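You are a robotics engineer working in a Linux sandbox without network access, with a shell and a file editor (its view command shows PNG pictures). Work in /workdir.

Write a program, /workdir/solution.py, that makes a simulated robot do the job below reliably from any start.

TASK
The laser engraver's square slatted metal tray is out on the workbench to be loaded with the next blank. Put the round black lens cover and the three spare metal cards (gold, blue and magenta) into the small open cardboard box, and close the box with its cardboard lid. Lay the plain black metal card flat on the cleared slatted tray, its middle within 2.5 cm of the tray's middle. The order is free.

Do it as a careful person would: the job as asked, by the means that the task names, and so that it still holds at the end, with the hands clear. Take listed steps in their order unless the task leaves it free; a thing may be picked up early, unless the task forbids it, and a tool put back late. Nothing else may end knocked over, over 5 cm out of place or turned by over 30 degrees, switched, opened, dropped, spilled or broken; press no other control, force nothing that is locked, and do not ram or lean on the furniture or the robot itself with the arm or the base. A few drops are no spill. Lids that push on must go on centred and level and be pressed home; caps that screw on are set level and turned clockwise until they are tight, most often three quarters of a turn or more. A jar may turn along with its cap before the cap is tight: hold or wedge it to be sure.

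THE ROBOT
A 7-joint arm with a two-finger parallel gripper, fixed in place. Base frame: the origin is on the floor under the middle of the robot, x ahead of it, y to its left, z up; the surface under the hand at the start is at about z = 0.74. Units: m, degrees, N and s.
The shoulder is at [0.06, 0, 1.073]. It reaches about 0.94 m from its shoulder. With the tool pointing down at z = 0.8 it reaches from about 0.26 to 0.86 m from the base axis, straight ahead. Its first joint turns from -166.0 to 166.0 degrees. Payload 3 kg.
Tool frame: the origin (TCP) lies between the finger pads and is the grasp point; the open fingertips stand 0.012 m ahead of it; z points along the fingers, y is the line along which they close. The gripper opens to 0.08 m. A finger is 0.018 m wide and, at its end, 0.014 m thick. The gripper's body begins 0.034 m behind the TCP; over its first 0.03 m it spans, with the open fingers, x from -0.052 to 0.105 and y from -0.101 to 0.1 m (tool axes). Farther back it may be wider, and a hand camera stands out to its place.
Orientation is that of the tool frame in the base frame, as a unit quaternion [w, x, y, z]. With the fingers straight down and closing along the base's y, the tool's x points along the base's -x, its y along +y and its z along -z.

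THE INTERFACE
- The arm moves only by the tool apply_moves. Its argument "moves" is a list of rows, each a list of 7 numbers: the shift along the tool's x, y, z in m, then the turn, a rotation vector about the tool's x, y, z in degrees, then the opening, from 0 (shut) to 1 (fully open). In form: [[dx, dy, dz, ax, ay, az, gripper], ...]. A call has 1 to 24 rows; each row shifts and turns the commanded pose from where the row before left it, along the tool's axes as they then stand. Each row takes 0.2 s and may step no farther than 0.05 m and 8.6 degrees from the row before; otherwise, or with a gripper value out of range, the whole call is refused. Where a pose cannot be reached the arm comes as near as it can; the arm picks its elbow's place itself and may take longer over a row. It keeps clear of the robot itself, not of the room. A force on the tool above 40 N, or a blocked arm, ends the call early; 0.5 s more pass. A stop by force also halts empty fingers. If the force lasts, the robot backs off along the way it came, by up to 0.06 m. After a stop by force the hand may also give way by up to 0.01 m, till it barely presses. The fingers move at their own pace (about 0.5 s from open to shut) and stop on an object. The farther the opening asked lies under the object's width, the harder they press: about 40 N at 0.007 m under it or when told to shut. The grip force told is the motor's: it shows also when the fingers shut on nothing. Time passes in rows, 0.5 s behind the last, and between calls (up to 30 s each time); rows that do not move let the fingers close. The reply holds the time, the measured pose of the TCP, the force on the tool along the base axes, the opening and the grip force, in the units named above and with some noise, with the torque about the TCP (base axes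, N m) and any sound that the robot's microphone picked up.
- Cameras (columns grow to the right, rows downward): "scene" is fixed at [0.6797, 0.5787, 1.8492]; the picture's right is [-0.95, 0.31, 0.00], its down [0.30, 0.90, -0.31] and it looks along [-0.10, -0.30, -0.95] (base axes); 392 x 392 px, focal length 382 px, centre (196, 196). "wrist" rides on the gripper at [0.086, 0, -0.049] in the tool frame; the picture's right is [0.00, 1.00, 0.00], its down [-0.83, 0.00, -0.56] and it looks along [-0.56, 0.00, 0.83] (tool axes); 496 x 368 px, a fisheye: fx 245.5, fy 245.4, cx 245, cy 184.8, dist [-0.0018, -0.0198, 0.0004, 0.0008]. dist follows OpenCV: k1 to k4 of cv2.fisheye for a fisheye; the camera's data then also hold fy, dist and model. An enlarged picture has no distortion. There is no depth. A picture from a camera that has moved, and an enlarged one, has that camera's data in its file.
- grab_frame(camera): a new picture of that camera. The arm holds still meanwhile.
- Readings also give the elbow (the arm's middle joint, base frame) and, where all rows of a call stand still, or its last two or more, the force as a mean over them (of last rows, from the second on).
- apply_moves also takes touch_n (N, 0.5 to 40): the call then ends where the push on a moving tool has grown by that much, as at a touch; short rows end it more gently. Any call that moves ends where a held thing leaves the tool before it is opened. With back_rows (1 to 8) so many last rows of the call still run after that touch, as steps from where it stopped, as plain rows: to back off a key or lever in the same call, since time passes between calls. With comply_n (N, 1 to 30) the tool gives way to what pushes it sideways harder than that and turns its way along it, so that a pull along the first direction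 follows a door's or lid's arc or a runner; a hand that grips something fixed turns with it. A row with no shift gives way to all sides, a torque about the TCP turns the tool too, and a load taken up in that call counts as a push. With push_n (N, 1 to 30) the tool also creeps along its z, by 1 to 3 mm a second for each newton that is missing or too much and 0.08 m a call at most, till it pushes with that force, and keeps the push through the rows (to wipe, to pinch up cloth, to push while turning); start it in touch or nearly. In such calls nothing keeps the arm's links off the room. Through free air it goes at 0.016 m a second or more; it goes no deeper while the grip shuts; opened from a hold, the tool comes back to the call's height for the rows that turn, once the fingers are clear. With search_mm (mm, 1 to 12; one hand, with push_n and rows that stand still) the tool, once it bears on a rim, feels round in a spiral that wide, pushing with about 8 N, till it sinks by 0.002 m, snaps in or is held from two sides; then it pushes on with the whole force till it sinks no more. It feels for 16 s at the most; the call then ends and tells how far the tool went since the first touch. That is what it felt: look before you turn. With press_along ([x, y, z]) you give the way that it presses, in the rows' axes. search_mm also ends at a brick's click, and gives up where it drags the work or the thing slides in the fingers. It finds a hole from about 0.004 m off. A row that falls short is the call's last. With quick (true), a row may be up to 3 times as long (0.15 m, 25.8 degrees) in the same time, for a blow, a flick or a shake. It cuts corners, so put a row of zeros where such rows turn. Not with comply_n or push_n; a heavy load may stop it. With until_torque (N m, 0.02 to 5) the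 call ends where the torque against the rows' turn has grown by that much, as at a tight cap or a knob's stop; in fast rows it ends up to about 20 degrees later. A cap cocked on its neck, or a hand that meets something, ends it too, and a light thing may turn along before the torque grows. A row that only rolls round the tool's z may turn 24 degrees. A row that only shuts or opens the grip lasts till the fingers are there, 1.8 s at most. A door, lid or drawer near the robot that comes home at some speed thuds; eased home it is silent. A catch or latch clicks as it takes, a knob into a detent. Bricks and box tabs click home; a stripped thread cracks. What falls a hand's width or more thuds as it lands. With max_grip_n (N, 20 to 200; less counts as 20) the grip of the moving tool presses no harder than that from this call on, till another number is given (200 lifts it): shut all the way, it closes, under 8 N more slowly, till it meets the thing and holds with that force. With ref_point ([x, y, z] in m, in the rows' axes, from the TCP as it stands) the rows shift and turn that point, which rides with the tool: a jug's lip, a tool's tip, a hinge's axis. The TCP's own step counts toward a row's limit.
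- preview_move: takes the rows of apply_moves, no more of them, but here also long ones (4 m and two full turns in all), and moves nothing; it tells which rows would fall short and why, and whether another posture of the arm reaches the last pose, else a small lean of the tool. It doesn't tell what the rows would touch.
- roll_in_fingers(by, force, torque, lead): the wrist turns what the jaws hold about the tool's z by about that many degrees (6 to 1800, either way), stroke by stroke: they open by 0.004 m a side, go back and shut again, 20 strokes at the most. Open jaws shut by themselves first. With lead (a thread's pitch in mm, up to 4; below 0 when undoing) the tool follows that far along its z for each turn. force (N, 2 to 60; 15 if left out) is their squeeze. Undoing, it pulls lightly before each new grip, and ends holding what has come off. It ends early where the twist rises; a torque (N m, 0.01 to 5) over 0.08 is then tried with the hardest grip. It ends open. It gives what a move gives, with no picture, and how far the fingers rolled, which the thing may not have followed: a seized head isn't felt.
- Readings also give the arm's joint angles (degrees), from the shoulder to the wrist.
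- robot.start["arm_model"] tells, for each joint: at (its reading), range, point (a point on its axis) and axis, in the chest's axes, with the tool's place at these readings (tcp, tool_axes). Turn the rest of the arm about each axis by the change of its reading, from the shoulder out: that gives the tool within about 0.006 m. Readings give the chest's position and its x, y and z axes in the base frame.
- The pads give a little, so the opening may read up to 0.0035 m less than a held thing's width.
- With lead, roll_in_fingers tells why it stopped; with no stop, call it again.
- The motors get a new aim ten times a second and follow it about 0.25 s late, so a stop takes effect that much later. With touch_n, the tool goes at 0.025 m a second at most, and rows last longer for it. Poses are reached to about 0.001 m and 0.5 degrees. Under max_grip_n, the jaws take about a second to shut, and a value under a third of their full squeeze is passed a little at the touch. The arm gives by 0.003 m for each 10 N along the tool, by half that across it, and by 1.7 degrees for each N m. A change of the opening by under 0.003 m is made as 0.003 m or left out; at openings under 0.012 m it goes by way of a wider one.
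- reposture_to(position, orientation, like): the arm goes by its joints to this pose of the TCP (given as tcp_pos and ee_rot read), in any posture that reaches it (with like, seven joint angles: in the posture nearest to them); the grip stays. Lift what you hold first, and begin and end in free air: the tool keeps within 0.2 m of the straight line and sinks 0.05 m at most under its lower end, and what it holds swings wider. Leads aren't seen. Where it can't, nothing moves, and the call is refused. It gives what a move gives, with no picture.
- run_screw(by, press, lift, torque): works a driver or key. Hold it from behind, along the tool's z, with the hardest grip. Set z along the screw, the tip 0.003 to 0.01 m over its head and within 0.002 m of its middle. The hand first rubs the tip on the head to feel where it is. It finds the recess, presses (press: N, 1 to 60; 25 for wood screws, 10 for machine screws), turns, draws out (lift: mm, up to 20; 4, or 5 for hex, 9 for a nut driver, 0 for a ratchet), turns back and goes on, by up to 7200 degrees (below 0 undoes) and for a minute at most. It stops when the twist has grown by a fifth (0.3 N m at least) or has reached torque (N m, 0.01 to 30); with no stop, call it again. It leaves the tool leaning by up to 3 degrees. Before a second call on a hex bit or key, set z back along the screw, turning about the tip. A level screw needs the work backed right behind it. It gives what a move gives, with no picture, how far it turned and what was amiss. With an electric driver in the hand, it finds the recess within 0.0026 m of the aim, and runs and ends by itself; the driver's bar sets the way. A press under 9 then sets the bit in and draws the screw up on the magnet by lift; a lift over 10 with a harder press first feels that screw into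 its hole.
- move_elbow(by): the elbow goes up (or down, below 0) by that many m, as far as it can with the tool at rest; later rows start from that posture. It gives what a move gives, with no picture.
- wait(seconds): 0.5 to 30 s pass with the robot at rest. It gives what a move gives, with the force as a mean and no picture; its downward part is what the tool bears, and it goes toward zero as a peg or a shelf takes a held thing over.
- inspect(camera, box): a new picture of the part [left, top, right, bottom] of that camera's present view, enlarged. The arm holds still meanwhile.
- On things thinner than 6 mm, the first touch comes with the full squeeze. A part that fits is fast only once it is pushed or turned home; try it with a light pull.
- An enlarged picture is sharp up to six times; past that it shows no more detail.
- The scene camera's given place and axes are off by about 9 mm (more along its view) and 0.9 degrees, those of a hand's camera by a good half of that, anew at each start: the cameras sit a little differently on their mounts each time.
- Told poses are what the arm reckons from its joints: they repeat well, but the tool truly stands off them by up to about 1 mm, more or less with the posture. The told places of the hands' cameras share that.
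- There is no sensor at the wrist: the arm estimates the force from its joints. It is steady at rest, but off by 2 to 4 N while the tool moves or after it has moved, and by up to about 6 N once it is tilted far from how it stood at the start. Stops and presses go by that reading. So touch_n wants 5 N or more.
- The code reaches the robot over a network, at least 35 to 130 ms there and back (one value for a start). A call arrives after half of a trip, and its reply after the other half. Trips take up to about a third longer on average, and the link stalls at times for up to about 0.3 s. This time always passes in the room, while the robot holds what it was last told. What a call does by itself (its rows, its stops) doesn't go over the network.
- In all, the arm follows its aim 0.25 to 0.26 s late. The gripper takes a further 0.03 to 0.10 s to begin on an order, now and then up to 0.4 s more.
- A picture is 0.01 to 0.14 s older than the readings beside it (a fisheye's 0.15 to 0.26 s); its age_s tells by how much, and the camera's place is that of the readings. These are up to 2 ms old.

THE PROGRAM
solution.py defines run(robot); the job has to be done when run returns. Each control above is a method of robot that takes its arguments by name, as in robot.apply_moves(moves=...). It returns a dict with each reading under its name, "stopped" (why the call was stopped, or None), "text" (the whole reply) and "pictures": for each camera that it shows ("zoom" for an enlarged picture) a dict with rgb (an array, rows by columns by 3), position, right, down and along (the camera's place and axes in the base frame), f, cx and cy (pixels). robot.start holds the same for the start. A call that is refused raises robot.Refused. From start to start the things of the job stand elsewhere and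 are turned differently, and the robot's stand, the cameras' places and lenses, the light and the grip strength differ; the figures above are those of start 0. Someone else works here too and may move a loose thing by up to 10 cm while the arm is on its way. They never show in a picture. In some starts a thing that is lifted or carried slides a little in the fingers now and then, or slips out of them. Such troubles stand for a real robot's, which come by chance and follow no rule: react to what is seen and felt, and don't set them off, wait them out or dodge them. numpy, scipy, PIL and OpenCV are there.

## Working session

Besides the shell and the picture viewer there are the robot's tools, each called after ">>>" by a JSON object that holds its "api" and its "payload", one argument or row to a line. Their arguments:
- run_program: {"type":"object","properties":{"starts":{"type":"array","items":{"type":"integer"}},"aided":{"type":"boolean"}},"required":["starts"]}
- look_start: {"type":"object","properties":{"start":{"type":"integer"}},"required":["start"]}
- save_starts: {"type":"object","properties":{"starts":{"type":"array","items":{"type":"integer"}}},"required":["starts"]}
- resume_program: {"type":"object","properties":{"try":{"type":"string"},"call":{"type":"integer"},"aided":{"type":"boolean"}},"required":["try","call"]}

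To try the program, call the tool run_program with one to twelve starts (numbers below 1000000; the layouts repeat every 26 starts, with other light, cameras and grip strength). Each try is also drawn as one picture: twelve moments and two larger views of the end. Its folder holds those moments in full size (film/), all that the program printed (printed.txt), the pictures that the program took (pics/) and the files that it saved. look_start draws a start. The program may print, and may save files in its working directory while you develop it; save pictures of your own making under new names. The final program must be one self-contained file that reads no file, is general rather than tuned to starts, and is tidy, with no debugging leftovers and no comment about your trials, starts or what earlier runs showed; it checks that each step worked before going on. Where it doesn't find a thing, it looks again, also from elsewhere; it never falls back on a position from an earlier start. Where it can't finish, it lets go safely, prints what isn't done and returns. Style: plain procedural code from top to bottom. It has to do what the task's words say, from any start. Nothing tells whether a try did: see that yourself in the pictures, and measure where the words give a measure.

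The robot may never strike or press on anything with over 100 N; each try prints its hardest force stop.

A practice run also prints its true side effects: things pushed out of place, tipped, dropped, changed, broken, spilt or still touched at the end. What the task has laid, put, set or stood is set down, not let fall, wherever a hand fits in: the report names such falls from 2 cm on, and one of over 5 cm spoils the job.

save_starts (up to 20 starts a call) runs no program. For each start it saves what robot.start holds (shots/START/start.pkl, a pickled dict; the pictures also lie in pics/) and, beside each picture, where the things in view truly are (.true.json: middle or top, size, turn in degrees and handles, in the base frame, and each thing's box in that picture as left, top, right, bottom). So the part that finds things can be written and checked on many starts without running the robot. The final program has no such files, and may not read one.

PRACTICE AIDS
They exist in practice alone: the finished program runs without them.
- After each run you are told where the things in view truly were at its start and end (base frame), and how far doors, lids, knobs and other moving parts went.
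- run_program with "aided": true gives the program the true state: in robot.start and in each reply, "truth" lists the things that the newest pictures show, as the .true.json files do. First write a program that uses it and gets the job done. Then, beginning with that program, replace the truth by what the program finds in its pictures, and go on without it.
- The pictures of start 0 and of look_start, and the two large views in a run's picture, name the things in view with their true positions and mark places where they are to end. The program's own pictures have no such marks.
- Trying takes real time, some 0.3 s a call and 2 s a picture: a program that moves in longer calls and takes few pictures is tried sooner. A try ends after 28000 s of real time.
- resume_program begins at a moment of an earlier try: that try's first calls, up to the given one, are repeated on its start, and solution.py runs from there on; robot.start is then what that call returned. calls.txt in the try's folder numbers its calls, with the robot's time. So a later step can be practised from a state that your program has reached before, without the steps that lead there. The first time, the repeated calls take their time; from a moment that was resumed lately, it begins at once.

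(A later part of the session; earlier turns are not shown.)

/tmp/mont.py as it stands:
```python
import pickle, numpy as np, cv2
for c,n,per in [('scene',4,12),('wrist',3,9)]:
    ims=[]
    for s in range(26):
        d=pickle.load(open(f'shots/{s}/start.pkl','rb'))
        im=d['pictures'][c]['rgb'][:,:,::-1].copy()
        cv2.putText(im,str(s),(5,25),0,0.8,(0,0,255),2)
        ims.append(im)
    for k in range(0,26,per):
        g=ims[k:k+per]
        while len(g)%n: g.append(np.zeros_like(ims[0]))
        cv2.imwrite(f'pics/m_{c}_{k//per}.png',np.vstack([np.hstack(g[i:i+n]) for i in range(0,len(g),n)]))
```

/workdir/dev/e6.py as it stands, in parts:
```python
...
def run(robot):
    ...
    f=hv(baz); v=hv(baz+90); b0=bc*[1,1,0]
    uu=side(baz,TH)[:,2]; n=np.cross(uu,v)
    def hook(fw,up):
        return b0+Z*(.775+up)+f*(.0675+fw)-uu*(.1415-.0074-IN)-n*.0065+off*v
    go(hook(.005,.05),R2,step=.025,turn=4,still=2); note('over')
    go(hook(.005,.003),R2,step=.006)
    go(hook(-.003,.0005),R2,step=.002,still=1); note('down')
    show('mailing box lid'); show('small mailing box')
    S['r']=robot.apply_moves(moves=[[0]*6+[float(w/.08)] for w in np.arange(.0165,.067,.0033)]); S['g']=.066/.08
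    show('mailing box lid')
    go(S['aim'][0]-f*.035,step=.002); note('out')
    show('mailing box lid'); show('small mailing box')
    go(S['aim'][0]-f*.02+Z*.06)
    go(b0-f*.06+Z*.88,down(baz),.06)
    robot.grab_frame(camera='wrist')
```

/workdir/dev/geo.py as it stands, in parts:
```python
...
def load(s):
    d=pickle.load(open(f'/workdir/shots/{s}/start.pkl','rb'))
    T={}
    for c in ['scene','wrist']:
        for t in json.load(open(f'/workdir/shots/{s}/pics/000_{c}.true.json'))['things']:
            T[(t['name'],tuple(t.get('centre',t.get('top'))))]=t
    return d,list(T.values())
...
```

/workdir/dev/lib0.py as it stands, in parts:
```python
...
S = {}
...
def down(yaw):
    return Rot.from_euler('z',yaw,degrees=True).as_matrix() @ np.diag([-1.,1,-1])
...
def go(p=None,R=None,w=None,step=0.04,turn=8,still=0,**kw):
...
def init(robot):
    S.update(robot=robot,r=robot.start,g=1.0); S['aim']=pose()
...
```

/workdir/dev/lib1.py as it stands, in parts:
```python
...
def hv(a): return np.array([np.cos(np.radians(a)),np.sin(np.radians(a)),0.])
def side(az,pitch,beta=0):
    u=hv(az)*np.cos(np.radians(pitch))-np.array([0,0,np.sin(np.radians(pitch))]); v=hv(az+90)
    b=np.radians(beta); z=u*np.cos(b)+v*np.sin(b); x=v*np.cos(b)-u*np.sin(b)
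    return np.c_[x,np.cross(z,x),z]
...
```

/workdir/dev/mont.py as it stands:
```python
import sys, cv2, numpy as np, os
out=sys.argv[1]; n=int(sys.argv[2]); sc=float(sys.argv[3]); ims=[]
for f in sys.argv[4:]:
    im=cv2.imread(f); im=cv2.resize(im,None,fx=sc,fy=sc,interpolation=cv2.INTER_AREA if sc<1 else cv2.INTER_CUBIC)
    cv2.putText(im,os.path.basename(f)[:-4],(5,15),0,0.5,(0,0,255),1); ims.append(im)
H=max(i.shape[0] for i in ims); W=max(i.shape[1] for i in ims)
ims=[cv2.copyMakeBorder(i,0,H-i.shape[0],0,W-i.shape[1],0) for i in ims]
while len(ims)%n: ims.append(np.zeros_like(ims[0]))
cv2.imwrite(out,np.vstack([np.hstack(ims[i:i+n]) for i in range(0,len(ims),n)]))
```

>>> {"api": "run_program", "payload": {
  "starts": [11],
  "aided": true
}}

```text
start 11: the program ran to its end; ended at 123 s after 69 calls; force stops 1, the hardest at 40 N; side effects: card blue was dropped, not set down; metal card was let fall 6 cm into its place; picture: runs/013_start11/film.png
truly, at the start (base frame, m): black lens cover middle [0.269, 0.481, 0.759], turned -45.0 degrees; small mailing box middle [0.642, 0.502, 0.757], turned -45.0 degrees; metal card middle [0.076, 0.662, 0.74], turned -119.0 degrees; metal card middle [0.327, 0.334, 0.74], turned -70.0 degrees; metal card middle [0.41, 0.29, 0.74], turned -72.0 degrees; mailing box lid middle [0.584, 0.235, 0.748], turned 45.0 degrees; metal card middle [0.18, 0.719, 0.74], turned -45.0 degrees; slatted laser bed top [0.269, 0.481, 0.755], turned -44.0 degrees; slatted aluminium tray middle [0.269, 0.481, 0.747], turned -45.0 degrees
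truly, at the end (base frame, m): small mailing box middle [0.64, 0.499, 0.757], turned -45.0 degrees; metal card middle [0.41, 0.289, 0.74], turned -72.0 degrees; mailing box lid middle [0.646, 0.505, 0.777], turned 44.0 degrees; metal card middle [0.18, 0.719, 0.74], turned -45.0 degrees; slatted laser bed top [0.268, 0.481, 0.755], turned -44.0 degrees; amber laser shield middle [0.811, 0.563, 1.06], slid to 0.165 (shut 0.0, open 0.165); grey spacer middle [0.392, 0.651, 0.748], turned -45.0 degrees; grey spacer middle [0.433, 0.693, 0.748], turned -45.0 degrees; laser engraver middle [0.833, 0.63, 0.92], turned -45.0 degrees; slatted aluminium tray middle [0.268, 0.481, 0.747], turned -45.0 degrees
truly, parts that move: amber laser shield slides from 0 (shut) to 165 (open) mm: 165 at the start, 165 to 165 on the way, 165 at the end
got t 7.0 p [0.2687, 0.4811, 0.7675] F [-0.5, 2.0, 0.1] w 0.0658 gf 17.1  
put t 14.8 p [0.6423, 0.5021, 0.7568] F [1.1, 0.5, 1.3] w 0.0658 gf 16.3 STOP stopped in row 7: the force on the tool changed by as much a
got t 24.5 p [0.4104, 0.2899, 0.7525] F [0.2, 1.0, -0.4] w 0.0534 gf 8.5  
put t 31.8 p [0.6426, 0.5026, 0.7648] F [0.5, 1.1, -0.4] w 0.0505 gf 0.0 STOP stopped in row 5: the force on the tool changed by as much a
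got t 41.4 p [0.3274, 0.3339, 0.7526] F [1.4, -0.1, 1.2] w 0.0536 gf 6.4 STOP stopped in row 1: the force on the tool passed its limit at 
put t 48.5 p [0.6424, 0.5022, 0.7649] F [1.4, -0.2, 0.7] w 0.0536 gf 5.9 STOP stopped in row 4: the force on the tool changed by as much a
got t 59.8 p [0.0772, 0.6622, 0.7525] F [-0.2, -0.2, -0.1] w 0.0536 gf 5.7  
put t 68.5 p [0.643, 0.5025, 0.7654] F [0.7, 0.2, 0.5] w 0.0536 gf 5.7 STOP stopped in row 4: the force on the tool changed by as much a
   T lid [([0.486, 0.135, 0.748], 45.0, 0)]
pinched t 97.1 p [0.4844, 0.0434, 0.7481] F [-3.0, -1.0, -1.6] w 0.0151 gf 30.5  
lifted t 98.9 p [0.4841, 0.044, 0.8684] F [-2.2, -1.0, -5.6] w 0.0151 gf 29.6  
   T box [([0.642, 0.502, 0.757], -46.0, 0)]
over t 104.9 p [0.6542, 0.4258, 0.8787] F [-1.1, -2.7, -2.4] w 0.0151 gf 29.7  
down t 108.9 p [0.6498, 0.4191, 0.8294] F [-1.2, 0.5, -1.9] w 0.0151 gf 30.3  
   T lid [([0.646, 0.506, 0.799], 45.0, 27)]
   T box [([0.64, 0.499, 0.757], -45.0, 0)]
   T lid [([0.646, 0.506, 0.786], 44.0, 15)]
out t 117.9 p [0.6239, 0.3941, 0.829] F [-0.9, -0.1, -2.4] w 0.0661 gf 0.1  
   T lid [([0.646, 0.505, 0.777], 44.0, 5)]
   T box [([0.64, 0.499, 0.757], -45.0, 0)]
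```

View /workdir/runs/013_start11/film.png

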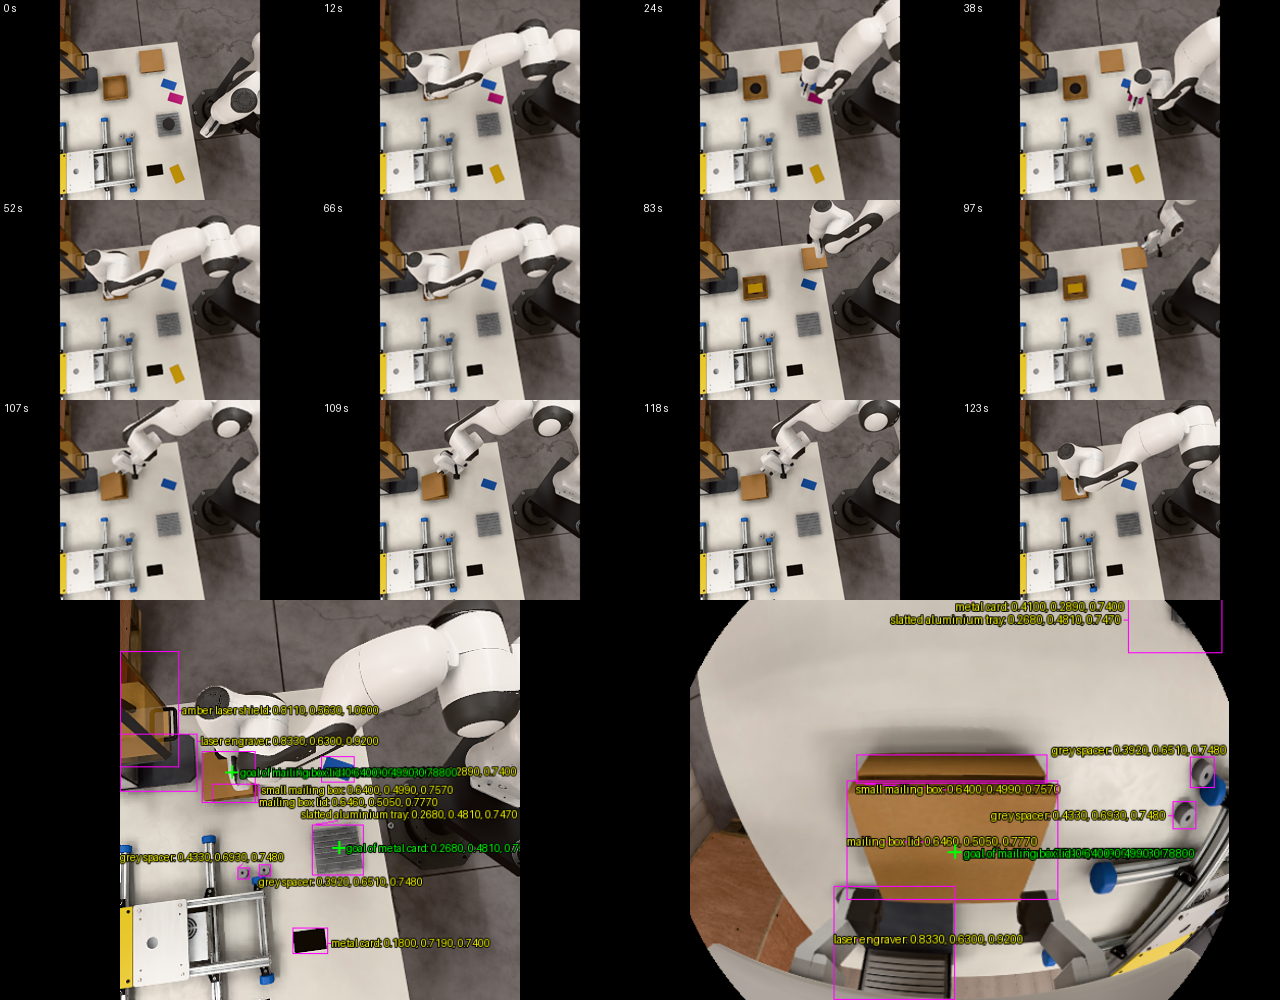

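```bash
cd /workdir; ls runs/013_start11 runs/013_start11/film; cat runs/013_start11/calls.txt | tr '\n' ';' | sed 's/apply_moves/m/g'; cat dev/e3.py | head -60; cat runs/00[45]_start11/printed.txt | cut -c1-170 | head -50
```

```text
runs/013_start11:
calls.txt
film
film.png
pics
printed.txt
solution.py

runs/013_start11/film:
00_0s.png
01_12s.png
02_24s.png
03_38s.png
04_52s.png
05_66s.png
06_83s.png
07_97s.png
08_107s.png
09_109s.png
10_118s.png
11_123s.png
1 2.5 s m;2 3.8 s m;3 5.2 s m;4 7.0 s m;5 8.4 s m;6 11.6 s m;7 12.8 s m;8 14.8 s m;9 16.4 s m;10 18.0 s m;11 20.2 s m;12 21.4 s m;13 22.9 s m;14 24.5 s m;15 26.0 s m;16 29.0 s m;17 30.2 s m;18 31.8 s m;19 33.4 s m;20 35.1 s m;21 37.9 s m;22 39.1 s m;23 40.6 s m;24 41.4 s m;25 42.8 s m;26 45.8 s m;27 47.0 s m;28 48.5 s m;29 50.1 s m;30 51.7 s m;31 55.4 s m;32 56.6 s m;33 58.2 s m;34 59.8 s m;35 61.2 s m;36 65.8 s m;37 67.0 s m;38 68.5 s m;39 70.1 s m;40 71.9 s m;41 73.7 s m;42 75.3 s m;43 79.7 s m;44 80.5 s m;45 81.6 s m;46 83.0 s m;47 83.1 s grab_frame;48 85.8 s reposture_to;49 87.0 s m;50 92.1 s m;51 93.9 s m;52 95.5 s m;53 97.1 s m;54 98.9 s m;55 100.3 s m;56 100.5 s grab_frame;57 104.9 s m;58 107.1 s m;59 108.9 s m;60 109.0 s grab_frame;61 109.2 s grab_frame;62 113.6 s m;63 113.7 s grab_frame;64 117.9 s m;65 118.0 s grab_frame;66 118.2 s grab_frame;67 119.2 s m;68 122.4 s m;69 122.5 s grab_frame;def run(robot):
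    init(robot); setup_arm(robot)
    Z=np.array([0,0,1.])
    def near(name,p):
        t=min(truth(name),key=lambda t:np.linalg.norm(np.array(t['centre'][:2])-p[:2])); print('   TRUE',t['centre'],t['yaw'],t['tilt']); return np.array(t['centre'])*[1,1,0]
    def trial(name,c,top,R,w,dz,d,tag):
        go(c+Z*(top+.05),R,w); go(c+Z*(top+.024)); go(c+Z*(top+.005),step=.003,touch_n=5); 
        p,_=pose(); go(p-Z*dz,still=2); note(tag+' pressed')
        for k in range(2):
            p,_=pose(); go(p+d*.015,step=.003); note('   slid')
        p,_=pose(); go(p+Z*.03)
        return near(name,c)
    c=near('mailing box lid',np.zeros(3)); print(c)
    ex=hv(45)
    c=trial('mailing box lid',c,.756,down(45),.08,.001,-ex,'open 1mm')
    c=trial('mailing box lid',c,.756,down(45),.08,.004,ex,'open 4mm')
    c=trial('mailing box lid',c,.756,down(45),.0,.002,-ex,'shut 2mm')
    Rt=Rot.from_rotvec(hv(135)*np.radians(-20)).as_matrix()@down(225-360)
    print(Rt[:,2])
    c=trial('mailing box lid',c,.756,Rot.from_rotvec(hv(135)*np.radians(-20)).as_matrix()@down(45),.0,.002,ex,'tilt 2mm')
    # side push
    p=c+ex*.095
    go(p+Z*.82,down(45),.08); go(p+Z*.757,step=.02); go(p-ex*.05+Z*.757,step=.005); note('side push'); go(p-ex*.045+Z*.82); near('mailing box lid',c)
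    c=near('metal card',np.array([.41,.29]))
    c=trial('metal card',c,.741,down(45),.0,.001,ex,'card shut 1mm')
    c=trial('metal card',c,.741,down(45),.03,.003,ex,'card 3mm')
alpha 4.2208189452864815 beta 23.77918105471352 front 0.4003300858899106 right -0.3800933623884519
touch lid t 6.1 p [0.5846, 0.2353, 0.7685] q [0.001, -0.456, 0.89, 0.0] F [-0.5, 1.2, 0.1] w 0.08 gf 0.2 stop stopped in row 7: the force on the tool changed by as much a
dragged t 9.6 p [0.5014, 0.1333, 0.7669] q [0.001, -0.305, 0.952, -0.001] F [1.5, 1.6, -0.4] w 0.08 gf 0.0 stop None j [43.0, 26.4, -20.4, 140.9, 32.9, 16.5, -42.8]
want [0.5019 0.1341 0.    ] 26.22081894528648
   TRUE mailing box lid [([0.573, 0.216, 0.748], 43.0, 0, [0.74, 0.756])]
ik [-12.2401  16.8337   1.761  145.1719 101.9051  85.6511 -72.5187] 8.487778500976262e-05
repost t 14.3 p [0.5276, 0.1133, 0.9277] q [0.142, 0.144, 0.693, 0.692] F [-2.0, -0.4, -1.7] w 0.08 gf 0.1 stop None j [-12.2, 16.8, 1.8, 145.2, 102.1, 85.4, -72.3]
every row is in reach
pre t 16.1 p [0.5276, 0.1135, 0.8407] q [0.142, 0.142, 0.692, 0.693] F [-3.3, -0.7, 0.5] w 0.0449 gf 0.1 stop stopped in row 5: the force on the tool passed its limit at 
in t 17.3 p [0.5309, 0.115, 0.8385] q [0.138, 0.151, 0.709, 0.675] F [-2.4, -2.0, -2.3] w 0.0449 gf 0.1 stop stopped in row 3: the force on the tool passed its limit at 5
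pinched t 20.7 p [0.5307, 0.116, 0.839] q [0.139, 0.149, 0.706, 0.679] F [-2.9, -0.9, 1.1] w 0.0 gf 23.4 stop None j [-11.6, 31.7, 1.7, 138.6, 102.7, 84.6, -80.3]
   TRUE mailing box lid [([0.573, 0.216, 0.748], 43.0, 0, [0.74, 0.756])]
lifted t 22.1 p [0.5402, 0.1452, 0.868] q [0.143, 0.141, 0.69, 0.696] F [-3.9, -1.8, -3.4] w 0.0 gf 23.6 stop None j [-10.4, 28.8, 4.4, 139.2, 106.0, 85.1, -79.0]
   TRUE mailing box lid [([0.573, 0.216, 0.748], 43.0, 0, [0.74, 0.756])]
tilted t 23.8 p [0.5414, 0.1453, 0.8874] q [0.044, 0.235, 0.808, 0.538] F [-3.0, -1.3, -2.0] w 0.0 gf 23.4 stop None j [-2.8, 13.8, 5.0, 141.8, 99.7, 57.2, -51.9]
over t 27.0 p [0.6247, 0.444, 0.8699] q [0.03, 0.219, 0.812, 0.541] F [-1.1, -1.2, -1.2] w 0.0 gf 23.9 stop None j [19.2, 39.1, 16.7, 103.5, 115.2, 32.9, -46.5]
   TRUE mailing box lid [([0.573, 0.216, 0.748], 43.0, 0, [0.74, 0.756])]
   TRUE small mailing box [([0.642, 0.502, 0.757], -45.0, 0, [0.74, 0.775])]
down t 29.2 p [0.6264, 0.4432, 0.8362] q [0.034, 0.217, 0.813, 0.539] F [-1.2, -0.9, -1.0] w 0.0 gf 23.4 stop None j [19.7, 43.4, 15.9, 101.3, 116.9, 33.7, -50.1]
hooked t 30.6 p [0.6192, 0.4376, 0.8354] q [0.035, 0.221, 0.811, 0.54] F [-1.1, 0.6, -0.7] w 0.0 gf 23.0 stop None j [19.1, 42.4, 16.1, 103.4, 118.6, 34.4, -51.6]
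   TRUE mailing box lid [([0.573, 0.216, 0.748], 43.0, 0, [0.74, 0.756])]
   TRUE small mailing box [([0.642, 0.502, 0.757], -45.0, 0, [0.74, 0.775])]
n [0.321 0.321 0.891] tool y [0.321 0.321 0.891]
loose t 32.4 p [0.6191, 0.4377, 0.8353] q [0.035, 0.221, 0.812, 0.539] F [-1.1, 0.6, -0.7] w 0.018 gf 0.1 stop None j [19.1, 42.4, 16.1, 103.4, 118.6, 34.4, -51.6]
   TRUE mailing box lid [([0.573, 0.216, 0.748], 43.0, 0, [0.74, 0.756])]
th 25 t 33.8 p [0.6206, 0.438, 0.8321] q [0.034, 0.222, 0.812, 0.54] F [-2.0, 0.2, -1.1] w 0.0241 gf 0.0 stop None j [19.2, 42.9, 16.0, 102.9, 118.5, 34.4, -51.6]
th 23 t 34.7 p [0.6208, 0.438, 0.8322] q [0.033, 0.218, 0.812, 0.54] F [-1.8, -0.1, -1.3] w 0.0319 gf 0.1 stop None j [19.1, 43.0, 16.0, 102.8, 117.6, 34.7, -51.2]
th 21 t 35.5 p [0.6213, 0.4381, 0.8314] q [0.033, 0.218, 0.812, 0.54] F [-1.0, -0.4, -1.6] w 0.042 gf 0.1 stop None j [19.1, 43.2, 16.0, 102.6, 117.7, 34.7, -51.2]
   TRUE mailing box lid [([0.573, 0.216, 0.748], 43.0, 0, [0.74, 0.756])]
th 19 t 36.6 p [0.6217, 0.4397, 0.8309] q [0.035, 0.221, 0.812, 0.539] F [-1.9, 0.0, -1.8] w 0.0519 gf 0.0 stop None j [19.4, 43.3, 16.0, 102.4, 118.4, 34.3, -51.6]
th 17 t 37.9 p [0.6226, 0.4402, 0.8296] q [0.035, 0.221, 0.812, 0.539] F [-2.1, -0.6, -2.5] w 0.0621 gf 0.1 stop None j [19.4, 43.6, 16.0, 102.1, 118.4, 34.2, -51.5]
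th 15 t 38.7 p [0.6235, 0.4406, 0.8307] q [0.029, 0.219, 0.811, 0.542] F [-3.4, 0.3, -3.7] w 0.0719 gf 0.0 stop None j [19.2, 43.7, 16.0, 101.9, 117.2, 34.8, -50.5]
   TRUE mailing box lid [([0.573, 0.216, 0.748], 43.0, 0, [0.74, 0.756])]
th 13 t 40.3 p [0.6243, 0.4426, 0.8285] q [0.036, 0.221, 0.812, 0.539] F [-3.3, -0.4, 0.2] w 0.0777 gf 0.2 stop None j [19.6, 44.1, 15.9, 101.3, 118.3, 34.0, -51.4]
th 11 t 41.6 p [0.6241, 0.4418, 0.8265] q [0.036, 0.221, 0.812, 0.539] F [-2.4, -1.4, -0.2] w 0.078 gf 0.0 stop stopped in row 2: the force on the tool changed by as much
out t 44.2 p [0.6026, 0.4207, 0.8269] q [0.035, 0.22, 0.812, 0.54] F [-2.7, 0.4, -2.2] w 0.078 gf 0.1 stop None j [17.8, 40.6, 16.1, 108.0, 120.8, 36.5, -55.2]
   TRUE mailing box lid [([0.573, 0.216, 0.748], 43.0, 0, [0.74, 0.756])]
   TRUE small mailing box [([0.643, 0.504, 0.757], -45.0, 0, [0.74, 0.775])]
alpha 4.2208189452864815 beta 23.77918105471352 front 0.4003300858899106 right -0.3800933623884519
touch lid t 6.0 p [0.5839, 0.2354, 0.7685] F [0.1, 1.2, 0.6] w 0.08 gf 0.2 STOP stopped in row 5: the force on the tool changed by as much a [ 45  37 -19 119  25  28 -47]
pressed t 7.4 p [0.584, 0.2354, 0.7683] F [-1.9, 0.2, 6.5] w 0.08 gf 0.2   [ 45  37 -19 119  25  28 -47]
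dragged t 8.6 p [0.5749, 0.2229, 0.7682] F [-0.1, 2.2, -0.2] w 0.08 gf 0.0 STOP stopped in row 4: the force on the tool passed its limit at  [ 45  35 -19 122  26  26 -46]
want [0.5019 0.1341 0.    ] 26.22081894528648
   TRUE mailing box lid [([0.581, 0.23, 0.748], 44.0, 0, [0.74, 0.756])]
```

```bash
cd /workdir; cat > dev/e5.py <<'EOF'
def run(robot):
    init(robot); S['g']=0
    Z=np.array([0,0,1.]); f=hv(45); b0=np.array([.640,.499,0])
    def rel(tag):
        r=robot.grab_frame(camera='scene')
        l=[t for t in r['truth'] if t['name']=='mailing box lid']; b=[t for t in r['truth'] if t['name']=='small mailing box']
        print(tag,[(a['centre'],a['yaw'],a['tilt']) for a in l+b], S['r']['ft_force'], S['r']['tcp_pos'], S['r']['stopped'])
    rel('start')
    go(b0-f*.052+Z*.815,w=0); go(b0-f*.052+Z*.785,step=.002,touch_n=5); rel('touch')
    go(S['aim'][0]-Z*.0003,still=2); rel('press')
    for k in range(4):
        go(S['aim'][0]-f*.004,step=.002); rel('drag')
    go(S['aim'][0]+Z*.03); rel('end')
EOF
cat dev/lib0.py dev/lib1.py dev/e5.py > solution.py
```

```text
(no output)
```

>>> {"api": "resume_program", "payload": {
  "try": "013_start11",
  "call": 69,
  "aided": true
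}}

```text
start 11: the program ran to its end; ended at 133 s after 16 calls; force stops 1, the hardest at 40 N; side effects: card blue was dropped, not set down; metal card was let fall 6 cm into its place; picture: runs/014_start11/film.png
truly, at the start (base frame, m): black lens cover middle [0.269, 0.481, 0.759], turned -45.0 degrees; small mailing box middle [0.642, 0.502, 0.757], turned -45.0 degrees; metal card middle [0.076, 0.662, 0.74], turned -119.0 degrees; metal card middle [0.327, 0.334, 0.74], turned -70.0 degrees; metal card middle [0.41, 0.29, 0.74], turned -72.0 degrees; mailing box lid middle [0.584, 0.235, 0.748], turned 45.0 degrees; metal card middle [0.18, 0.719, 0.74], turned -45.0 degrees; slatted laser bed top [0.269, 0.481, 0.755], turned -44.0 degrees; slatted aluminium tray middle [0.269, 0.481, 0.747], turned -45.0 degrees
truly, at the end (base frame, m): small mailing box middle [0.638, 0.497, 0.757], turned -45.0 degrees; metal card middle [0.41, 0.289, 0.74], turned -72.0 degrees; mailing box lid middle [0.64, 0.5, 0.777], turned 44.0 degrees; metal card middle [0.18, 0.719, 0.74], turned -45.0 degrees; slatted laser bed top [0.268, 0.481, 0.755], turned -44.0 degrees; grey spacer middle [0.392, 0.651, 0.748], turned -45.0 degrees; grey spacer middle [0.433, 0.693, 0.748], turned -45.0 degrees; amber laser shield middle [0.811, 0.563, 1.06], slid to 0.165 (shut 0.0, open 0.165); slatted aluminium tray middle [0.268, 0.481, 0.747], turned -45.0 degrees; laser engraver middle [0.833, 0.63, 0.92], turned -45.0 degrees
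truly, parts that move: amber laser shield slides from 0 (shut) to 165 (open) mm: 165 at the start, 165 to 165 on the way, 165 at the end
start [([0.646, 0.505, 0.777], 44.0, 5), ([0.64, 0.499, 0.757], -45.0, 0)] [0.1, 2.0, -0.1] [0.5987, 0.4585, 0.8808] None
touch [([0.646, 0.506, 0.776], 44.0, 5), ([0.64, 0.499, 0.757], -45.0, 0)] [0.7, 1.0, 0.4] [0.6034, 0.4624, 0.8036] stopped in row 8: the force on the tool changed by as much as was asked; the commanded pose now lies on the row's line, as far along as the tool got
press [([0.646, 0.506, 0.776], 44.0, 5), ([0.64, 0.499, 0.757], -45.0, 0)] [0.8, 0.8, 0.5] [0.6035, 0.4623, 0.8036] None
drag [([0.644, 0.504, 0.777], 44.0, 5), ([0.639, 0.498, 0.757], -45.0, 0)] [1.7, 0.4, -0.7] [0.6006, 0.4598, 0.8037] None
drag [([0.643, 0.502, 0.777], 44.0, 5), ([0.638, 0.498, 0.757], -45.0, 0)] [1.0, 0.2, 0.8] [0.5974, 0.4571, 0.8038] None
drag [([0.641, 0.501, 0.777], 44.0, 5), ([0.638, 0.497, 0.757], -45.0, 0)] [-0.4, 0.1, 1.2] [0.5948, 0.4534, 0.8034] None
drag [([0.64, 0.5, 0.777], 44.0, 5), ([0.638, 0.497, 0.757], -45.0, 0)] [-0.9, 0.4, 0.5] [0.592, 0.4512, 0.8039] None
end [([0.64, 0.5, 0.777], 44.0, 5), ([0.638, 0.497, 0.757], -45.0, 0)] [0.6, 0.9, 0.9] [0.5918, 0.4508, 0.8326] None
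```

```bash
cd /workdir; sed -i 's/for k in range(4)/for k in range(9)/; s/, S\[.r.\]\[.stopped.\])/)/' dev/e5.py
cat >> dev/e5.py <<'EOF'
    go(b0-f*.06+Z*.84); robot.grab_frame(camera='wrist')
    go(b0-f*.01+Z*.815); go(b0-f*.01+Z*.78,step=.002,touch_n=8); rel('touch')
    go(b0-f*.12+Z*.82); robot.grab_frame(camera='wrist')
EOF
cat dev/lib0.py dev/lib1.py dev/e5.py > solution.py
```

```text
(no output)
```

>>> {"api": "resume_program", "payload": {
  "try": "013_start11",
  "call": 69,
  "aided": true
}}

```text
start 11: the program ran to its end; ended at 146 s after 33 calls; force stops 0; side effects: card blue was dropped, not set down; metal card was let fall 6 cm into its place; picture: runs/015_start11/film.png
truly, at the start (base frame, m): black lens cover middle [0.269, 0.481, 0.759], turned -45.0 degrees; small mailing box middle [0.642, 0.502, 0.757], turned -45.0 degrees; metal card middle [0.076, 0.662, 0.74], turned -119.0 degrees; metal card middle [0.327, 0.334, 0.74], turned -70.0 degrees; metal card middle [0.41, 0.29, 0.74], turned -72.0 degrees; mailing box lid middle [0.584, 0.235, 0.748], turned 45.0 degrees; metal card middle [0.18, 0.719, 0.74], turned -45.0 degrees; slatted laser bed top [0.269, 0.481, 0.755], turned -44.0 degrees; slatted aluminium tray middle [0.269, 0.481, 0.747], turned -45.0 degrees
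truly, at the end (base frame, m): small mailing box middle [0.626, 0.484, 0.757], turned -46.0 degrees; metal card middle [0.41, 0.289, 0.74], turned -72.0 degrees; mailing box lid middle [0.628, 0.485, 0.777], turned 44.0 degrees; metal card middle [0.18, 0.719, 0.74], turned -45.0 degrees; slatted laser bed top [0.268, 0.481, 0.755], turned -44.0 degrees; grey spacer middle [0.392, 0.651, 0.748], turned -45.0 degrees; slatted aluminium tray middle [0.268, 0.481, 0.747], turned -45.0 degrees; grey spacer middle [0.433, 0.693, 0.748], turned -45.0 degrees; amber laser shield middle [0.811, 0.563, 1.06], slid to 0.165 (shut 0.0, open 0.165); laser engraver middle [0.833, 0.63, 0.92], turned -45.0 degrees
truly, parts that move: amber laser shield slides from 0 (shut) to 165 (open) mm: 165 at the start, 165 to 165 on the way, 165 at the end
start [([0.646, 0.505, 0.777], 44.0, 5), ([0.64, 0.499, 0.757], -45.0, 0)] [0.1, 2.0, -0.1] [0.5987, 0.4586, 0.8808]
touch [([0.646, 0.506, 0.776], 44.0, 5), ([0.64, 0.499, 0.757], -45.0, 0)] [1.1, 0.8, 0.3] [0.6035, 0.4625, 0.8037]
press [([0.646, 0.506, 0.776], 44.0, 5), ([0.64, 0.499, 0.757], -45.0, 0)] [1.3, 0.9, -0.3] [0.6035, 0.4625, 0.8037]
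drag [([0.644, 0.504, 0.777], 44.0, 5), ([0.639, 0.498, 0.757], -45.0, 0)] [1.8, 0.4, -1.0] [0.6005, 0.46, 0.8035]
drag [([0.642, 0.501, 0.777], 44.0, 5), ([0.638, 0.496, 0.757], -45.0, 0)] [1.2, 0.4, 0.5] [0.5977, 0.4563, 0.8037]
drag [([0.64, 0.498, 0.777], 44.0, 5), ([0.636, 0.494, 0.757], -45.0, 0)] [-0.3, 0.2, 1.4] [0.5944, 0.454, 0.8035]
drag [([0.638, 0.497, 0.781], 44.0, 1), ([0.635, 0.493, 0.757], -45.0, 0)] [-0.3, 0.6, 1.7] [0.5925, 0.4511, 0.8033]
drag [([0.636, 0.494, 0.777], 44.0, 5), ([0.633, 0.492, 0.757], -46.0, 0)] [-0.4, 0.1, 1.1] [0.5892, 0.4484, 0.8036]
drag [([0.634, 0.493, 0.778], 44.0, 4), ([0.632, 0.49, 0.757], -46.0, 0)] [0.7, 1.3, 0.7] [0.5863, 0.4448, 0.8033]
drag [([0.633, 0.491, 0.778], 44.0, 4), ([0.631, 0.489, 0.757], -46.0, 0)] [2.2, 1.0, 0.6] [0.5836, 0.4425, 0.8033]
drag [([0.633, 0.491, 0.777], 44.0, 5), ([0.63, 0.488, 0.757], -46.0, 0)] [1.0, 1.3, -0.7] [0.5805, 0.4404, 0.8036]
drag [([0.631, 0.489, 0.778], 44.0, 4), ([0.63, 0.487, 0.757], -46.0, 0)] [1.5, 1.7, 1.6] [0.5779, 0.4364, 0.8034]
end [([0.631, 0.489, 0.777], 44.0, 5), ([0.629, 0.487, 0.757], -46.0, 0)] [0.0, 0.2, 0.5] [0.5779, 0.4371, 0.8334]
touch [([0.632, 0.49, 0.777], 44.0, 5), ([0.63, 0.488, 0.757], -46.0, 0)] [0.4, -0.1, -0.8] [0.6341, 0.4926, 0.7978]
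```

```bash
cd /workdir; ls runs/015_start11/pics | grep wrist.png; python3 - <<'EOF'
import cv2,glob
fs=sorted(glob.glob('runs/015_start11/pics/*wrist.png'))[-2:]
im=[cv2.resize(cv2.imread(f)[20:300,90:410],None,fx=2,fy=2,interpolation=cv2.INTER_CUBIC) for f in fs]
cv2.imwrite('/tmp/a.png',cv2.hconcat(im))
import json
for t in json.load(open('shots/11/pics/000_scene.true.json'))['things']:
    if 'mailing' in t['name']: print(t)
EOF
```

```text
089_wrist.png
117_wrist.png
122_wrist.png
{'name': 'small mailing box', 'centre': [0.642, 0.502, 0.757], 'size': [0.135, 0.135, 0.035], 'yaw': -45.0, 'tilt': 0, 'foot_top_z': [0.74, 0.775], 'box': [83, 147, 134, 198]}
{'name': 'mailing box lid', 'centre': [0.584, 0.235, 0.748], 'size': [0.143, 0.143, 0.016], 'yaw': 45.0, 'tilt': 0, 'foot_top_z': [0.74, 0.756], 'box': [154, 95, 205, 144]}
```

View /tmp/a.png

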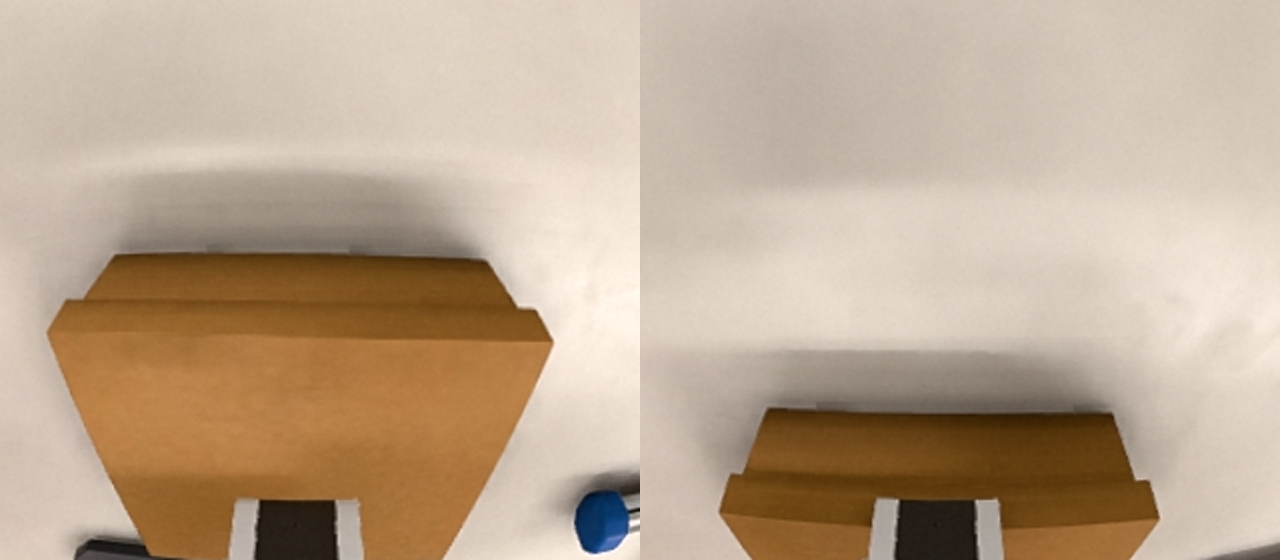

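```bash
cd /workdir; cat > dev/e5.py <<'EOF'
def run(robot):
    init(robot); S['g']=0
    Z=np.array([0,0,1.]); az=45; f=hv(az); v=hv(az+90); b0=np.array([.640,.499,0])
    def rel(tag):
        r=robot.grab_frame(camera='scene')
        l=[t for t in r['truth'] if t['name']=='mailing box lid']; b=[t for t in r['truth'] if t['name']=='small mailing box']
        print(tag,[(a['centre'],a['yaw'],a['tilt']) for a in l+b], S['r']['ft_force'], S['r']['tcp_pos'],S['r']['width'],(S['r']['stopped'] or '')[:50])
    rel('start')
    t=28; R=side(az,90-t); z=R[:,2]; y=f*np.cos(np.radians(t))+Z*np.sin(np.radians(t))
    w=.06
    near=b0-f*.0705+Z*.76
    p=near-z*.012+y*w/2
    go(p+Z*.05,R,w); go(p+Z*.01,step=.01); go(p-Z*.01,step=.002,touch_n=5); rel('touch')
    go(S['aim'][0]-Z*.0007,still=1); rel('press')
    for k in range(7):
        w-=.0033
        go(S['aim'][0]+Z*.00165*np.sin(np.radians(t)),w=w); rel('close')
    go(S['aim'][0]+Z*.05-f*.01); rel('end')
    go(b0-f*.01+Z*.83,down(45),w=0); go(b0-f*.01+Z*.80); go(b0-f*.01+Z*.78,step=.002,touch_n=8); rel('touch')
    go(b0-f*.01+Z*.83);go(b0-f*.08+Z*.85,w=.08); robot.grab_frame(camera='wrist')
EOF
cat dev/lib0.py dev/lib1.py dev/e5.py > solution.py
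```

```text
(no output)
```

>>> {"api": "resume_program", "payload": {
  "try": "013_start11",
  "call": 69,
  "aided": true
}}

```text
start 11: the program ran to its end; ended at 150 s after 30 calls; force stops 0; side effects: card blue was dropped, not set down; metal card was let fall 6 cm into its place; picture: runs/016_start11/film.png
truly, at the start (base frame, m): black lens cover middle [0.269, 0.481, 0.759], turned -45.0 degrees; small mailing box middle [0.642, 0.502, 0.757], turned -45.0 degrees; metal card middle [0.076, 0.662, 0.74], turned -119.0 degrees; metal card middle [0.327, 0.334, 0.74], turned -70.0 degrees; metal card middle [0.41, 0.29, 0.74], turned -72.0 degrees; mailing box lid middle [0.584, 0.235, 0.748], turned 45.0 degrees; metal card middle [0.18, 0.719, 0.74], turned -45.0 degrees; slatted laser bed top [0.269, 0.481, 0.755], turned -44.0 degrees; slatted aluminium tray middle [0.269, 0.481, 0.747], turned -45.0 degrees
truly, at the end (base frame, m): small mailing box middle [0.644, 0.504, 0.757], turned -45.0 degrees; metal card middle [0.41, 0.289, 0.74], turned -72.0 degrees; mailing box lid middle [0.644, 0.505, 0.771], turned 45.0 degrees; metal card middle [0.18, 0.719, 0.74], turned -45.0 degrees; slatted laser bed top [0.268, 0.481, 0.755], turned -44.0 degrees; grey spacer middle [0.392, 0.651, 0.748], turned -45.0 degrees; grey spacer middle [0.433, 0.693, 0.748], turned -45.0 degrees; amber laser shield middle [0.811, 0.563, 1.06], slid to 0.165 (shut 0.0, open 0.165); slatted aluminium tray middle [0.268, 0.481, 0.747], turned -45.0 degrees; laser engraver middle [0.833, 0.63, 0.92], turned -45.0 degrees
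truly, parts that move: amber laser shield slides from 0 (shut) to 165 (open) mm: 165 at the start, 165 to 165 on the way, 165 at the end
start [([0.646, 0.505, 0.777], 44.0, 5), ([0.64, 0.499, 0.757], -45.0, 0)] [0.1, 2.0, -0.1] [0.5987, 0.4586, 0.8808] 0.0603 
touch [([0.646, 0.505, 0.776], 44.0, 5), ([0.64, 0.498, 0.757], -45.0, 0)] [1.4, 0.3, 3.1] [0.6051, 0.4633, 0.7839] 0.0603 stopped in row 9: the force on the tool changed by
press [([0.646, 0.505, 0.776], 44.0, 5), ([0.64, 0.498, 0.757], -45.0, 0)] [1.2, 1.0, 4.1] [0.605, 0.4635, 0.7836] 0.0603 
close [([0.645, 0.504, 0.776], 44.0, 5), ([0.639, 0.498, 0.757], -45.0, 0)] [1.7, 1.1, 3.5] [0.6051, 0.4635, 0.7843] 0.0568 
close [([0.644, 0.504, 0.776], 45.0, 5), ([0.639, 0.499, 0.757], -45.0, 0)] [1.7, 0.7, 3.7] [0.6047, 0.4638, 0.785] 0.0539 
close [([0.643, 0.503, 0.776], 45.0, 5), ([0.641, 0.5, 0.757], -45.0, 0)] [1.8, 0.6, 4.1] [0.6048, 0.4637, 0.7861] 0.0499 
close [([0.643, 0.503, 0.777], 45.0, 5), ([0.641, 0.501, 0.757], -45.0, 0)] [1.5, -0.1, 2.6] [0.6048, 0.4636, 0.7866] 0.0476 
close [([0.643, 0.504, 0.775], 45.0, 3), ([0.643, 0.503, 0.757], -45.0, 0)] [2.7, -0.1, 1.7] [0.6049, 0.464, 0.7865] 0.0438 
close [([0.644, 0.505, 0.776], 45.0, 4), ([0.644, 0.504, 0.757], -45.0, 0)] [2.5, -0.1, 1.1] [0.605, 0.4642, 0.7874] 0.0406 
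close [([0.645, 0.505, 0.776], 45.0, 5), ([0.644, 0.504, 0.758], -45.0, 0)] [1.5, -0.6, 1.3] [0.6049, 0.4644, 0.7887] 0.0386 
end [([0.644, 0.505, 0.771], 45.0, 0), ([0.644, 0.504, 0.757], -45.0, 0)] [2.1, 0.5, -0.6] [0.598, 0.4567, 0.8381] 0.0368 
touch [([0.644, 0.505, 0.771], 45.0, 0), ([0.644, 0.504, 0.757], -45.0, 0)] [-1.2, 0.5, 2.6] [0.6336, 0.4925, 0.7914] 0.0 stopped in row 9: the force on the tool changed by
```

```bash
cd /workdir; P=runs/011_start11/pics; Q=runs/010_start63/pics; ls runs/008_start14/pics | grep wrist.png | tr '\n' ' '; python3 dev/mont.py /tmp/a.png 3 0.85 $P/009_wrist.png $P/016_wrist.png $P/022_wrist.png $P/025_wrist.png $P/030_wrist.png $P/034_wrist.png; python3 - <<'EOF'
import sys; sys.path.insert(0,'dev')
import numpy as np
from geo import *
for s in range(26):
    st,T=load(s)
    g=lambda n:[t for t in T if t['name']==n]
    cov=g('black lens cover')[0]; box=g('small mailing box')[0]; lid=g('mailing box lid')[0]
    ta=cov['yaw']+90; ex=np.array([np.cos(np.radians(ta)),np.sin(np.radians(ta))]); ey=np.array([-ex[1],ex[0]])
    fr=np.dot(cov['centre'][:2],ex)-.13; ri=np.dot(cov['centre'][:2],ey)-.53
    def d(t):
        c=np.array(t['centre'][:2]); return '(%3d,%4d,%3d|r%2d)'%((c@ex-fr)*1000,(c@ey-ri)*1000,(t['yaw']-ta+90)%180-90,np.hypot(c[0]-.06,c[1])*100)
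    rad=np.degrees(np.arctan2(box['centre'][1],box['centre'][0]-.06))
    print(s,'ta%4d f%.2f ri%.2f'%(ta,fr,ri),'B',d(box),'al%3d'%((box['yaw']-rad+45)%90-45),'L',d(lid),'C',*[d(t) for t in sorted(g('metal card'),key=lambda t:np.dot(t['centre'][:2],ey))])
EOF
```

```text
000_wrist.png 002_wrist.png 005_wrist.png 007_wrist.png 009_wrist.png 012_wrist.png 0 ta   0 f0.40 ri-0.28 B (408, 354, 14|r75) al  8 L (195, 165,-64|r54) C ( 46, 138, 75|r41) (168, 379,-66|r51) (164, 802,-90|r72) ( 51, 986, -7|r80)
1 ta  45 f0.50 ri-0.43 B (289, 360,-90|r74) al  2 L (268, 166, 61|r75) C (109,  89,-12|r64) ( 78, 277, 17|r54) ( 28, 788,-15|r62) (163, 851,-90|r77)
2 ta  45 f0.45 ri-0.33 B (364, 250,  3|r77) al  5 L (113, 106, 63|r55) C (132, 268,-55|r54) ( 55, 394,  8|r47) (250, 601,-90|r72) (149, 922, 13|r84)
3 ta  45 f0.50 ri-0.43 B (302, 340,-67|r76) al 26 L (253, 103,-90|r76) C (112, 124, 18|r62) ( 90, 224,-80|r57) (184, 806,-90|r76) (105,1014, 70|r84)
4 ta   0 f0.50 ri-0.38 B (349, 322,-13|r79) al -8 L (209,  99,-33|r70) C (152, 246, 85|r60) (120, 413, 78|r56) ( 93, 749,-90|r64) (240, 845, 13|r82)
5 ta   0 f0.50 ri-0.38 B (309, 271,-43|r75) al-34 L ( 94, 138, 84|r58) C (101, 278, 17|r55) ( 56, 388,-68|r49) ( 43, 724,-90|r59) (220, 937, 33|r86)
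6 ta  45 f0.45 ri-0.38 B (381, 301, 76|r78) al-11 L (145, 145,-28|r58) C (211, 318, 16|r61) ( 84, 400, 19|r49) (149, 658,-28|r64) (255, 673,-90|r74)
7 ta -45 f0.50 ri-0.33 B (316, 327,-22|r77) al-18 L (270, 104,-68|r77) C (112,  73, 35|r64) ( 92, 339, 58|r55) (204, 766,-90|r77) (168, 974,-23|r86)
8 ta  45 f0.40 ri-0.48 B (361, 344,-85|r72) al 12 L (212, 170,-11|r62) C ( 56, 249, 28|r45) (110, 356, 66|r47) (197, 874,-90|r70) (218, 981, 17|r79)
9 ta  45 f0.35 ri-0.53 B (414, 303,-75|r74) al 29 L (155,  90, 24|r60) C ( 44, 270,-18|r41) (151, 331,-70|r48) (147, 665,-90|r48) (115, 872,-50|r57)
10 ta  45 f0.45 ri-0.43 B (331, 311, 65|r74) al-19 L (235,  83,-66|r71) C ( 58, 120,-60|r53) (108, 238, 60|r53) (166, 697, 57|r65) ( 57, 936,-90|r71)
11 ta  45 f0.40 ri-0.38 B (408, 281,-90|r76) al  4 L (178, 133,  0|r57) C ( 94, 295, 63|r45) ( 67, 385, 65|r42) (235, 761,-90|r72) (121, 794, 16|r66)
12 ta   0 f0.50 ri-0.38 B (366, 297, 83|r81) al -1 L (133, 257, 89|r58) C ( 89, 113,-73|r59) (207, 409,-58|r64) (176, 729,-90|r70) ( 52,1012,-61|r80)
13 ta  45 f0.50 ri-0.38 B (330, 291, 56|r78) al-30 L (113, 114, -1|r61) C (247, 125,-10|r73) ( 32, 343, 12|r49) ( 62, 669,-90|r61) (217, 708,-42|r77)
14 ta  45 f0.50 ri-0.38 B (339, 327,-21|r79) al-20 L (202,  71, 86|r71) C ( 79, 195, 76|r55) (122, 340, -3|r58) (141, 733,-90|r71) (128, 954, 56|r85)
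15 ta  45 f0.40 ri-0.38 B (301, 317,  7|r66) al  8 L (247,  93, 73|r65) C (113, 220,-79|r48) ( 43, 371, -1|r40) ( 40, 682,-90|r52) (259, 872, 40|r81)
16 ta  45 f0.55 ri-0.38 B (340, 310, 67|r84) al-21 L (249, 130,-90|r78) C ( 88, 214,-85|r60) ( 57, 316, 76|r56) (245, 758,-90|r86) ( 41, 786,-20|r70)
17 ta  45 f0.55 ri-0.43 B (292, 136, -6|r83) al 11 L ( 73,  93,-86|r65) C (102, 233, 63|r62) ( 97, 419,-80|r60) (127, 641,-90|r68) ( 43, 933, 78|r77)
18 ta  45 f0.45 ri-0.38 B (400, 323, 69|r80) al-19 L (197,  79,  7|r65) C (223, 282,-89|r63) (168, 406,-16|r58) (250, 749,-26|r77) ( 59, 795,-90|r65)
19 ta  45 f0.45 ri-0.38 B (412, 344, 21|r81) al 20 L (269, 103, 86|r71) C ( 54, 103,-74|r51) (156, 408,  3|r56) (133, 665,-90|r63) (117, 740, 10|r66)
20 ta  45 f0.50 ri-0.33 B (361, 252, -5|r82) al -2 L (173, 138,-85|r64) C ( 80, 249,-90|r53) ( 98, 329, -6|r55) (253, 650,-90|r79) (164, 657, 25|r72)
21 ta  45 f0.35 ri-0.53 B (352, 317,-68|r68) al 36 L (134, 124,-28|r57) C ( 80, 249,-90|r45) ( 96, 355,-61|r42) ( 31, 689,-90|r39) (264, 928,-56|r72)
22 ta  45 f0.45 ri-0.38 B (308, 345,-15|r71) al-15 L (136, 116, 58|r58) C (144, 304,-75|r55) (115, 387, 63|r52) (103, 669,-90|r60) (232, 807,-79|r79)
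23 ta  45 f0.50 ri-0.43 B (323, 330, 74|r78) al-11 L (205, 144, -3|r70) C ( 84, 179,  2|r58) ( 85, 291, 75|r55) (158, 669,-90|r67) ( 76, 902, 68|r74)
24 ta  45 f0.50 ri-0.38 B (318, 315,-12|r77) al-10 L (171,  96, 58|r67) C ( 79, 249,-90|r54) (102, 335,-44|r56) (135, 650,-90|r67) (191, 911, 28|r86)
25 ta  45 f0.50 ri-0.38 B (323, 298, 88|r78) al  0 L ( 90,  87, 79|r60) C ( 51, 338, 83|r50) (145, 364,-14|r60) (247, 661,-51|r77) ( 33, 675,-90|r59)
```

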